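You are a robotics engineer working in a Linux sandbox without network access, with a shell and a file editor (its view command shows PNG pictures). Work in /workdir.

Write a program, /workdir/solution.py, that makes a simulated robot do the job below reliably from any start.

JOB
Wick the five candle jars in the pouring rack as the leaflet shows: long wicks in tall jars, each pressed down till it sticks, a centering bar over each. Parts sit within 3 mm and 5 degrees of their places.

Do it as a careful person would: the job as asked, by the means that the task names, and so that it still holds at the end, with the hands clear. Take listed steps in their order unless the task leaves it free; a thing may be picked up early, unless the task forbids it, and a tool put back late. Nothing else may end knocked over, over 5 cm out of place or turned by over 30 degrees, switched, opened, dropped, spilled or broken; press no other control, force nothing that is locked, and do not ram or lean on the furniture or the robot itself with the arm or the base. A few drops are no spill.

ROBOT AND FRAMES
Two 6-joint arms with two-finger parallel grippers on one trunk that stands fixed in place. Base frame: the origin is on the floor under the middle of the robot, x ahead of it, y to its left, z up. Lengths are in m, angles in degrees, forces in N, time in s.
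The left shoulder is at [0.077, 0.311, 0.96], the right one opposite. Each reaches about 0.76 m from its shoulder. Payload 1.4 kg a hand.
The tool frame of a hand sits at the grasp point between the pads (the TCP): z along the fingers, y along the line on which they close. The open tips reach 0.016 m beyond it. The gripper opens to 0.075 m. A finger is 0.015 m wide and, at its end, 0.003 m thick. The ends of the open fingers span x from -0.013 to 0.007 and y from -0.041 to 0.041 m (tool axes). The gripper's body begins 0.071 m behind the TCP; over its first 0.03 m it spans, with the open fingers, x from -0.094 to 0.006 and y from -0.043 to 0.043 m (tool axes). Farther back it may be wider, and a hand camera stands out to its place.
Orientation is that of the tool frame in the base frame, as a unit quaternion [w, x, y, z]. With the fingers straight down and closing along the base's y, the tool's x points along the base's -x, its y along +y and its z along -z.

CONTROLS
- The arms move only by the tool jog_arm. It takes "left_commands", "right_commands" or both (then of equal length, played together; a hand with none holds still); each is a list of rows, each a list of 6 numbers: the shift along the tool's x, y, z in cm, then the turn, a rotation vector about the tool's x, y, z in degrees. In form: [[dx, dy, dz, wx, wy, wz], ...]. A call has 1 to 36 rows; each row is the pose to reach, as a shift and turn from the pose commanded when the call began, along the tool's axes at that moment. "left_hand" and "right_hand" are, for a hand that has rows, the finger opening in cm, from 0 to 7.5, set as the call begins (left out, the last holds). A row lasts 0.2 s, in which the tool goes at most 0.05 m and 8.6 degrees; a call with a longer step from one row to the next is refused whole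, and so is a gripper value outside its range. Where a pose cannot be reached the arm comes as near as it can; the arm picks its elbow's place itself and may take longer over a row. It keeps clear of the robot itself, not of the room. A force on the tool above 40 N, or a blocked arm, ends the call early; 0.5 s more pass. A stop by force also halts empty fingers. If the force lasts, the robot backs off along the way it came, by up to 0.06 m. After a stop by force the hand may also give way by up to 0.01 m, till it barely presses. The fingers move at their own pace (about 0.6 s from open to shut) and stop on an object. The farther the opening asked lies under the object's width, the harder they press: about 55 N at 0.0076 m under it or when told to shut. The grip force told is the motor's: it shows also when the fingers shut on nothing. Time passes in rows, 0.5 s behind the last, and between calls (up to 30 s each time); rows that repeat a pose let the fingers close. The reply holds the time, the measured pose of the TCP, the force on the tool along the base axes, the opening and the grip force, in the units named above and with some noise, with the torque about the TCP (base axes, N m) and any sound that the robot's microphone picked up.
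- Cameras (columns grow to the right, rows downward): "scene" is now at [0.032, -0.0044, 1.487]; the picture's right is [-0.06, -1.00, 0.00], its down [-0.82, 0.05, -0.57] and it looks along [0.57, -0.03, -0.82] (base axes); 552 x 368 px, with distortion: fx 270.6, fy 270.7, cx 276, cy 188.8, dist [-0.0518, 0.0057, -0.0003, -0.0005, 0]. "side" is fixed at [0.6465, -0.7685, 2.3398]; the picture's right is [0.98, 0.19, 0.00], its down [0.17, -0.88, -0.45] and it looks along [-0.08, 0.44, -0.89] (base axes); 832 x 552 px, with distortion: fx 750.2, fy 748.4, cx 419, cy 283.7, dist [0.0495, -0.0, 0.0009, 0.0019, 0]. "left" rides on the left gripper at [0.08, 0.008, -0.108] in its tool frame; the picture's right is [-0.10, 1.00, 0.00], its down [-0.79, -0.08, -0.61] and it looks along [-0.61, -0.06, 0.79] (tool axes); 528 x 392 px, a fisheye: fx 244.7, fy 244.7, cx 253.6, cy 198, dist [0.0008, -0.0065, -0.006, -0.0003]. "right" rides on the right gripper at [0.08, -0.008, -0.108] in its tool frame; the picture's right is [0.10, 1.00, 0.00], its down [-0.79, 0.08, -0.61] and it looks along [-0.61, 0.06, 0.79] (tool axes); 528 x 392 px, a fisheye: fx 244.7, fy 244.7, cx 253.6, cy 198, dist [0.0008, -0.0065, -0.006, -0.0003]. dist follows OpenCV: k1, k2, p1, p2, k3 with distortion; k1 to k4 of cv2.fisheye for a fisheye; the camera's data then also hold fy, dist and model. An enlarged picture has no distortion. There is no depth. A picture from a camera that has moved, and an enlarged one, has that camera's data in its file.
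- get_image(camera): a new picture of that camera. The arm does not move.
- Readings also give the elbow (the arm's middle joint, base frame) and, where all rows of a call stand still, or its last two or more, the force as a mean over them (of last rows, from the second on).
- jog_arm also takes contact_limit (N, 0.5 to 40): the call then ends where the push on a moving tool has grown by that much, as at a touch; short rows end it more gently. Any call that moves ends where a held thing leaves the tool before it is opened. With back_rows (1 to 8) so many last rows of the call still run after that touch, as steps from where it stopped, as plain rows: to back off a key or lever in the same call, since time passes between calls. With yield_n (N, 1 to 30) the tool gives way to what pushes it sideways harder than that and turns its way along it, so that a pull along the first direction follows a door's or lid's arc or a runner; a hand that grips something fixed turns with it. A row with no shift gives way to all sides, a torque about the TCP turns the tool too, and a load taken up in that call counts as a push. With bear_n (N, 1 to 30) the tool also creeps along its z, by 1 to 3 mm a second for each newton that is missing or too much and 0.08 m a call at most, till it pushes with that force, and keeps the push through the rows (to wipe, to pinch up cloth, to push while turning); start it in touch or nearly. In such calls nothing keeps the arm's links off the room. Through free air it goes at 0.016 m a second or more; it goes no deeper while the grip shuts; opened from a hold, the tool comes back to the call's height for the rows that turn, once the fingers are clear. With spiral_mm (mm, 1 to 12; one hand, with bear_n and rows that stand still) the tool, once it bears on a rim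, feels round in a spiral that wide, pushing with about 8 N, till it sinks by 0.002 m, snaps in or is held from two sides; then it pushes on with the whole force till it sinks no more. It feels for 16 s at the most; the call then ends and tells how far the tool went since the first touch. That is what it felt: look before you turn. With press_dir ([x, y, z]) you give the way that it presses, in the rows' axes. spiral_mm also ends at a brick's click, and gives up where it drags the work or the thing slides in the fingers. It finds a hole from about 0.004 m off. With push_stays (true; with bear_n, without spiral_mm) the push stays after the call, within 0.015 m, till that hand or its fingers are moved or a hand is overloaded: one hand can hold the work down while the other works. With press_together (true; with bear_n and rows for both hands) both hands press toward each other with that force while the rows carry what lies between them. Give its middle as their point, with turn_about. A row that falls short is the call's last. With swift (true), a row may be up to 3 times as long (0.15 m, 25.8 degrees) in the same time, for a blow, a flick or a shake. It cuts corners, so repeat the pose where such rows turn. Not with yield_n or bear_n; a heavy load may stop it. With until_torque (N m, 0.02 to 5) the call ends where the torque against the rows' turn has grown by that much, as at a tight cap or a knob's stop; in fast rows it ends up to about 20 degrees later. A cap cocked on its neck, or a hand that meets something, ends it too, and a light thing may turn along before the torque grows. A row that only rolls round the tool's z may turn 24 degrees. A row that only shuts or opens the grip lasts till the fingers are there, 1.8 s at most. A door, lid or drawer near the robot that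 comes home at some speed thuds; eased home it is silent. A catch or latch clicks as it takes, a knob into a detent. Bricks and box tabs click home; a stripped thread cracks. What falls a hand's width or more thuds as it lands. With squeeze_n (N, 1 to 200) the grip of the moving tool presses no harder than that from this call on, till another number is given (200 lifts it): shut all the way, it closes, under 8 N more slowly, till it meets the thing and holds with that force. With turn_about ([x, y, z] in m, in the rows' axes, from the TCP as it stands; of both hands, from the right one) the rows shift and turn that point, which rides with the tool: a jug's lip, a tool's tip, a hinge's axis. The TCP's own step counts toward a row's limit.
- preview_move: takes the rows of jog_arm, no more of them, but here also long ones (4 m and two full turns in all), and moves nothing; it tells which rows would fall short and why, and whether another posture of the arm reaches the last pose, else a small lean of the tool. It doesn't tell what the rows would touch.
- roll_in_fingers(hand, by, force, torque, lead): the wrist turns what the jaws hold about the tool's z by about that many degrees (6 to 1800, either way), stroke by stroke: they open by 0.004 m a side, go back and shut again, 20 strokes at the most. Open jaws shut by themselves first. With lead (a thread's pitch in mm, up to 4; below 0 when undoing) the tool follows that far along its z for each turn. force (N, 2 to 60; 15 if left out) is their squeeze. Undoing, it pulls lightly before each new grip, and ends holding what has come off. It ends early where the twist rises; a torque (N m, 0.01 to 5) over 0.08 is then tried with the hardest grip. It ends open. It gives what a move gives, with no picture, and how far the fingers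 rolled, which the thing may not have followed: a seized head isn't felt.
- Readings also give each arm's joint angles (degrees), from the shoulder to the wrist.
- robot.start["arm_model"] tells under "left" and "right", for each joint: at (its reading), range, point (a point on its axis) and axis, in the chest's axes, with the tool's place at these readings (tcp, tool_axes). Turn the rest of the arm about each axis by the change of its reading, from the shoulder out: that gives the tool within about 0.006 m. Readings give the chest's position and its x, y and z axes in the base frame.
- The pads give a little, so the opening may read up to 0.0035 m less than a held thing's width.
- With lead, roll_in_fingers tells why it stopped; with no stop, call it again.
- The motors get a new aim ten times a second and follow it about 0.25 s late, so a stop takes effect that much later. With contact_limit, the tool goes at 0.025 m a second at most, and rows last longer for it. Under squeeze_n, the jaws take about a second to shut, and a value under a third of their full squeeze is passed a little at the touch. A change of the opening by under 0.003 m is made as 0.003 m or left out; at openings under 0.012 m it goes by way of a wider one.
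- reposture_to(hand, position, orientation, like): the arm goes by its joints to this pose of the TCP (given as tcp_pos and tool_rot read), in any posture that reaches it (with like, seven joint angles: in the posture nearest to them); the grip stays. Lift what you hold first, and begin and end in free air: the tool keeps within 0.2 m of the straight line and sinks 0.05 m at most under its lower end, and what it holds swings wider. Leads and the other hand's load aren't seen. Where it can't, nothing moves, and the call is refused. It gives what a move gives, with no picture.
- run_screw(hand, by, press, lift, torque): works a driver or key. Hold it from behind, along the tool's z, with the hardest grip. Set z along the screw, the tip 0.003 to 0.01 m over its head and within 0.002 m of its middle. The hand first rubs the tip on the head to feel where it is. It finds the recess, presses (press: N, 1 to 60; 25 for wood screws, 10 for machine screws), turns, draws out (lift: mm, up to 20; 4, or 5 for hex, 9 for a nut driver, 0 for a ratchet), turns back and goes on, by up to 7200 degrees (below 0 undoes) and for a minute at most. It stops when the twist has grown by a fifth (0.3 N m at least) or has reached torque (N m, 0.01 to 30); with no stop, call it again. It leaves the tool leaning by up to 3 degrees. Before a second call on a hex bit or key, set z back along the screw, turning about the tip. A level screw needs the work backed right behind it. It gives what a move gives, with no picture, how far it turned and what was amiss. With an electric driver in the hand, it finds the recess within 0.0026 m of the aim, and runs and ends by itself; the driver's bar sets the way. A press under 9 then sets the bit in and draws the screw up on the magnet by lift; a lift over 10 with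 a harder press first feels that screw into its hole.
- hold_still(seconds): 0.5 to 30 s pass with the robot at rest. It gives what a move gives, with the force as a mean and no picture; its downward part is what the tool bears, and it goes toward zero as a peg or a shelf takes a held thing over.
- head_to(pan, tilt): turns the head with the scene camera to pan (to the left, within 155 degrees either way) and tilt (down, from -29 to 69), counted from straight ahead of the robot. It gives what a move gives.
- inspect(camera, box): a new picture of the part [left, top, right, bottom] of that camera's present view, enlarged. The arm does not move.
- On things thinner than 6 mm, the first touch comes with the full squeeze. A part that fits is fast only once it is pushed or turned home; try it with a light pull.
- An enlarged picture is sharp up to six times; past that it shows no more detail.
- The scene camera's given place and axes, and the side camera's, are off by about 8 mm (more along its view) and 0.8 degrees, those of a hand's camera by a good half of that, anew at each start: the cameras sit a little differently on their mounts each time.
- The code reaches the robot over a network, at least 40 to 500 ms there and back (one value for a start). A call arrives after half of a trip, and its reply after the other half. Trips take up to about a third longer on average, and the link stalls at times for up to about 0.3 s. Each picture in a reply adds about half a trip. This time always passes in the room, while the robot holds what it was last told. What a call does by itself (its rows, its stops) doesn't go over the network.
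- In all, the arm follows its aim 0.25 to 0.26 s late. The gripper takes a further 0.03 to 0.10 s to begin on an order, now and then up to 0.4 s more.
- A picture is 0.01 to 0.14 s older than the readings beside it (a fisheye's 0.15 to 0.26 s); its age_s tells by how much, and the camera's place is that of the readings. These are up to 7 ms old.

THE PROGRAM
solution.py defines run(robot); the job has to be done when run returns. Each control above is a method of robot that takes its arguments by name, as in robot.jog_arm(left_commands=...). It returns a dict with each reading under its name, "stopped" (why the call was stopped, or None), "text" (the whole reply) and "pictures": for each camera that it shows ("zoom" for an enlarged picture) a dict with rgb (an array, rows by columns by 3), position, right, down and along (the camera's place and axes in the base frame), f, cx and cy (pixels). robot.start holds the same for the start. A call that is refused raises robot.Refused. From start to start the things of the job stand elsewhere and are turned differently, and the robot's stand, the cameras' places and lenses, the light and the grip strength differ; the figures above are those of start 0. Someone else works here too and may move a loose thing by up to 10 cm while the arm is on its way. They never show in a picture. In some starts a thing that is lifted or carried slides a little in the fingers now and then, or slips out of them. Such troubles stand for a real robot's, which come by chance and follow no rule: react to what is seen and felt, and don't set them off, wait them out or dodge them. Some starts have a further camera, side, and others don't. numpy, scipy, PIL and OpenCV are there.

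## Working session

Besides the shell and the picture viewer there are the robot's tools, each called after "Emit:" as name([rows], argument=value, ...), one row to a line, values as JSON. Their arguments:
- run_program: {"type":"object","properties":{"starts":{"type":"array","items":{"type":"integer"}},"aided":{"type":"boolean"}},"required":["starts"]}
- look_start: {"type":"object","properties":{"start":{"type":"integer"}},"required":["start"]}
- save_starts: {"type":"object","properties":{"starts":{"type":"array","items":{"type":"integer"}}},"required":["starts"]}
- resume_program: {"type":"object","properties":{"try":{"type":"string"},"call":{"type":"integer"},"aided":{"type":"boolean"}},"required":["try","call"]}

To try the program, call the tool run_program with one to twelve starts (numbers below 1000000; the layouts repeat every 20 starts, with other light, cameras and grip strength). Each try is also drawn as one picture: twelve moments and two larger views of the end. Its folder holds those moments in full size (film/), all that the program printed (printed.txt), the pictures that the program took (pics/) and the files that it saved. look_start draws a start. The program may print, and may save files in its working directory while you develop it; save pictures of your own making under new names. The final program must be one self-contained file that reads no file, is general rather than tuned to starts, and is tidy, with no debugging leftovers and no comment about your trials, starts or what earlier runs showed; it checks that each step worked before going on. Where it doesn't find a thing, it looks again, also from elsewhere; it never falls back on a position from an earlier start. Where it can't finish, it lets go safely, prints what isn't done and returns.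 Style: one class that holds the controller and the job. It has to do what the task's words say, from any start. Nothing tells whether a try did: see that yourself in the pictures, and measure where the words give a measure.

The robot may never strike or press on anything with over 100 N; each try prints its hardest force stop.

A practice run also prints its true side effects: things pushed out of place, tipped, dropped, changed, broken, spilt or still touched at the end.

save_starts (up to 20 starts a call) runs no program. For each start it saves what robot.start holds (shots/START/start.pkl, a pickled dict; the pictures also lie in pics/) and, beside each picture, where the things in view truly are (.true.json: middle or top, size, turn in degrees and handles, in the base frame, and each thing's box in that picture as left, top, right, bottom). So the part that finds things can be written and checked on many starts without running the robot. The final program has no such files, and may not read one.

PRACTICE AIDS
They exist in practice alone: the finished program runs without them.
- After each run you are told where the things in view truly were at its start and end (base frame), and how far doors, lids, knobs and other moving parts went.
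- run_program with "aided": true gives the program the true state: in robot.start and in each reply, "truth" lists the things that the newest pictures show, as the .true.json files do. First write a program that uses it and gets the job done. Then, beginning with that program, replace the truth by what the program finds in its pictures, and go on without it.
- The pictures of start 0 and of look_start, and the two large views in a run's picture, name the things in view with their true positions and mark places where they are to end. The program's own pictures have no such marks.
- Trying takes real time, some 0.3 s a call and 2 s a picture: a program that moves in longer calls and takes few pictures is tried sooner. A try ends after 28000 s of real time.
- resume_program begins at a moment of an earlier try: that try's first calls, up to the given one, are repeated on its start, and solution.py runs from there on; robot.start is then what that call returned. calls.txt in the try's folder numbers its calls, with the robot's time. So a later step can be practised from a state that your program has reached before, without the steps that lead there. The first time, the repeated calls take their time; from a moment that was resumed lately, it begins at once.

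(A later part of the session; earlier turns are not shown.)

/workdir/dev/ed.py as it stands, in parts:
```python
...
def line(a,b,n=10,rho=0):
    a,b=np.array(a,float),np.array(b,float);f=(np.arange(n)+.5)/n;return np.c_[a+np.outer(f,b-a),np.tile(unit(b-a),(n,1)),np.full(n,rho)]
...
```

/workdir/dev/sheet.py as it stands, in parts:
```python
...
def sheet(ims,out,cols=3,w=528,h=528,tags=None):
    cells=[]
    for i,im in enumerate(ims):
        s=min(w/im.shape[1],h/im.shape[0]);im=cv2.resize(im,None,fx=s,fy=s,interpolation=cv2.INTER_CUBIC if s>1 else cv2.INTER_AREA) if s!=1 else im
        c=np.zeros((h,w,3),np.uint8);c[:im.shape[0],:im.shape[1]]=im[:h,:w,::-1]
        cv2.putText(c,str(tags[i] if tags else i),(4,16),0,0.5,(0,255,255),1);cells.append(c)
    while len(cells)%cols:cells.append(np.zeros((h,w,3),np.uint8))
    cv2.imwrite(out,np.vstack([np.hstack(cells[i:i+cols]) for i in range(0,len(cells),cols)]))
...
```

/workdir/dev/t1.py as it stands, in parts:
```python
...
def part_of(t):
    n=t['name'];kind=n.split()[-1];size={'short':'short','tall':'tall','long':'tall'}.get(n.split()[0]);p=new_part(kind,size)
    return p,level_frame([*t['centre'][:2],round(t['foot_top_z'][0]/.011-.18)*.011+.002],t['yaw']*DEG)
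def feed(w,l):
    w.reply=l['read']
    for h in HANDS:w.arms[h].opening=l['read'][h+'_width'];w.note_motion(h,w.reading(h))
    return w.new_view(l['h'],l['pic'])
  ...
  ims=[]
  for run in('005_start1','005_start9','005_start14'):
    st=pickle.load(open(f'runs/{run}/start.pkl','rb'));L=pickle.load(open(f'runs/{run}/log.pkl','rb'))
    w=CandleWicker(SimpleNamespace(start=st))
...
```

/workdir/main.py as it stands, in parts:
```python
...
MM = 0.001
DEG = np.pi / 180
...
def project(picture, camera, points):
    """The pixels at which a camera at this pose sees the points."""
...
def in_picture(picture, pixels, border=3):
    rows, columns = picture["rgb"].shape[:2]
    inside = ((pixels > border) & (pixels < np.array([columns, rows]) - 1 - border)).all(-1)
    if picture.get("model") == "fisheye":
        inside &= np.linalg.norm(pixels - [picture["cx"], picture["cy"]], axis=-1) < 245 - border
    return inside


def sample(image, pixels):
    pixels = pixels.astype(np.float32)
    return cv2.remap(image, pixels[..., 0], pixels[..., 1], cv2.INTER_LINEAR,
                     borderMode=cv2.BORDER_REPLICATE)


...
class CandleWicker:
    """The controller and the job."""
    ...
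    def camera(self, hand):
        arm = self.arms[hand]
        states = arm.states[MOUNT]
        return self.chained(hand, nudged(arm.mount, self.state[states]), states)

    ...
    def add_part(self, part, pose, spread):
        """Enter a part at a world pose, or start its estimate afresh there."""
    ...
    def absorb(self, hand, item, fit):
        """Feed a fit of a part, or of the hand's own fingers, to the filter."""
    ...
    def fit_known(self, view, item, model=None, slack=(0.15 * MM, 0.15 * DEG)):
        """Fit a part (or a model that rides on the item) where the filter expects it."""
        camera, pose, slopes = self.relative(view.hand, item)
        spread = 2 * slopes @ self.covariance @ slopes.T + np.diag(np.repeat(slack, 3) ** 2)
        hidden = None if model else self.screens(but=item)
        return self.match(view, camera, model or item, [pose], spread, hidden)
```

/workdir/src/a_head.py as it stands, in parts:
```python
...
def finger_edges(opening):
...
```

View /workdir/v/a.png

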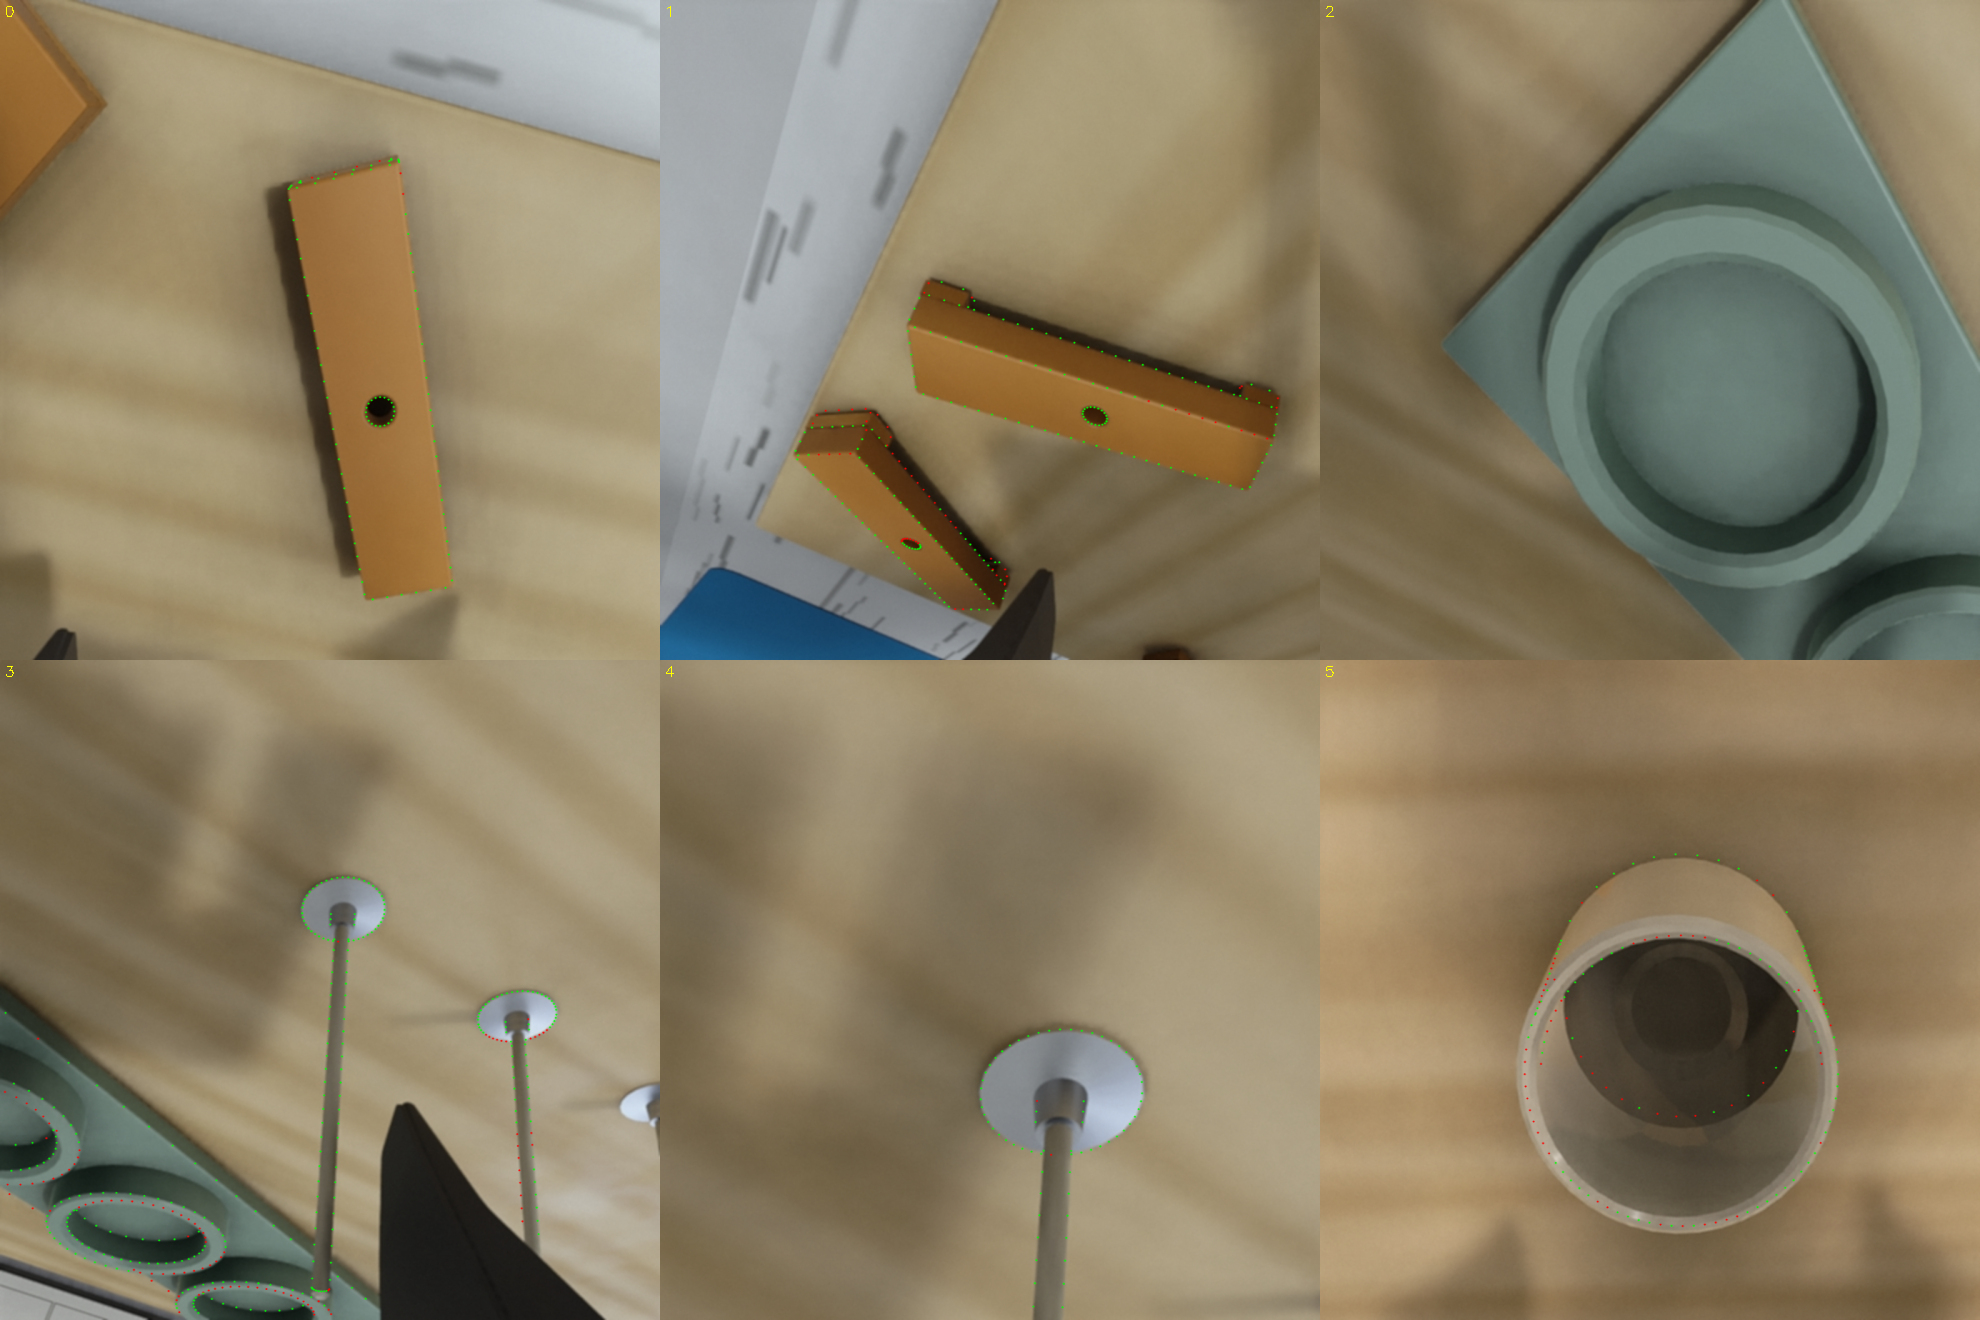

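```bash
cd /workdir && export OMP_NUM_THREADS=1 && cat > dev/t3.py <<'E'
import sys;sys.path[:0]=['dev','.']
from t1 import *
ims=[]
for run in('005_start1','005_start9','005_start14'):
    st=pickle.load(open(f'runs/{run}/start.pkl','rb'));L=pickle.load(open(f'runs/{run}/log.pkl','rb'))
    w=CandleWicker(SimpleNamespace(start=st))
    for t in st['truth']:
        if t['tilt']==0:p,T=part_of(t);w.add_part(p,T,[MM,MM,.1*MM,.3*DEG,.3*DEG,.5*DEG])
    rack=[p for p in w.parts if p.kind=='rack'][0];wide=[]
    for l in L:
        v=feed(w,l)
        if l['tag']=='finger':
            f=w.fit_known(v,l['h'],SimpleNamespace(kind='fingers',edges=np.vstack(finger_edges(l['read'][l['h']+'_width']))));w.absorb(l['h'],l['h'],f)
        if l['tag']=='cal':last=v
        if l['tag']=='calz':
            f=w.fit_known(v,rack)
            if f.quality>.5:w.absorb(l['h'],rack,f);wide.append((last,w.camera(l['h'])[0]))
    X,Y=np.meshgrid(np.arange(.9,.1,-.002),np.arange(.65,-.65,-.002),indexing='ij');P=np.dstack([X,Y,X*0+.75]);st_=[]
    for v,c in wide:
        u=project(v.picture,c,P);im=sample(v.picture['rgb'],u).astype(float);im[~in_picture(v.picture,u)|(u[...,1]>200)&(abs(u[...,0]-254)<150)|(im.max(2)<60)]=np.nan;st_.append(im)
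    im=np.nan_to_num(np.nanmedian(st_,axis=0)).astype(np.uint8)
    for x in np.arange(.2,.9,.1):cv2.putText(im,f'{x:.1f}',(0,int((.9-x)/.002)),0,.4,(255,0,0));cv2.line(im,(0,int(round((.9-x)/.002))),(30,int(round((.9-x)/.002))),(255,0,0))
    for y in np.arange(-.6,.65,.1):cv2.putText(im,f'{y:.1f}',(int((.65-y)/.002),395),0,.4,(255,0,0));cv2.line(im,(int(round((.65-y)/.002)),370),(int(round((.65-y)/.002)),400),(255,0,0))
    ims.append(im);pickle.dump(wide,open(f'dev/wide_{run}.pkl','wb'))
sheet(ims,'v/a.png',2,975,600)
E
python3 dev/t3.py 2>/dev/null
```

```text
(no output)
```

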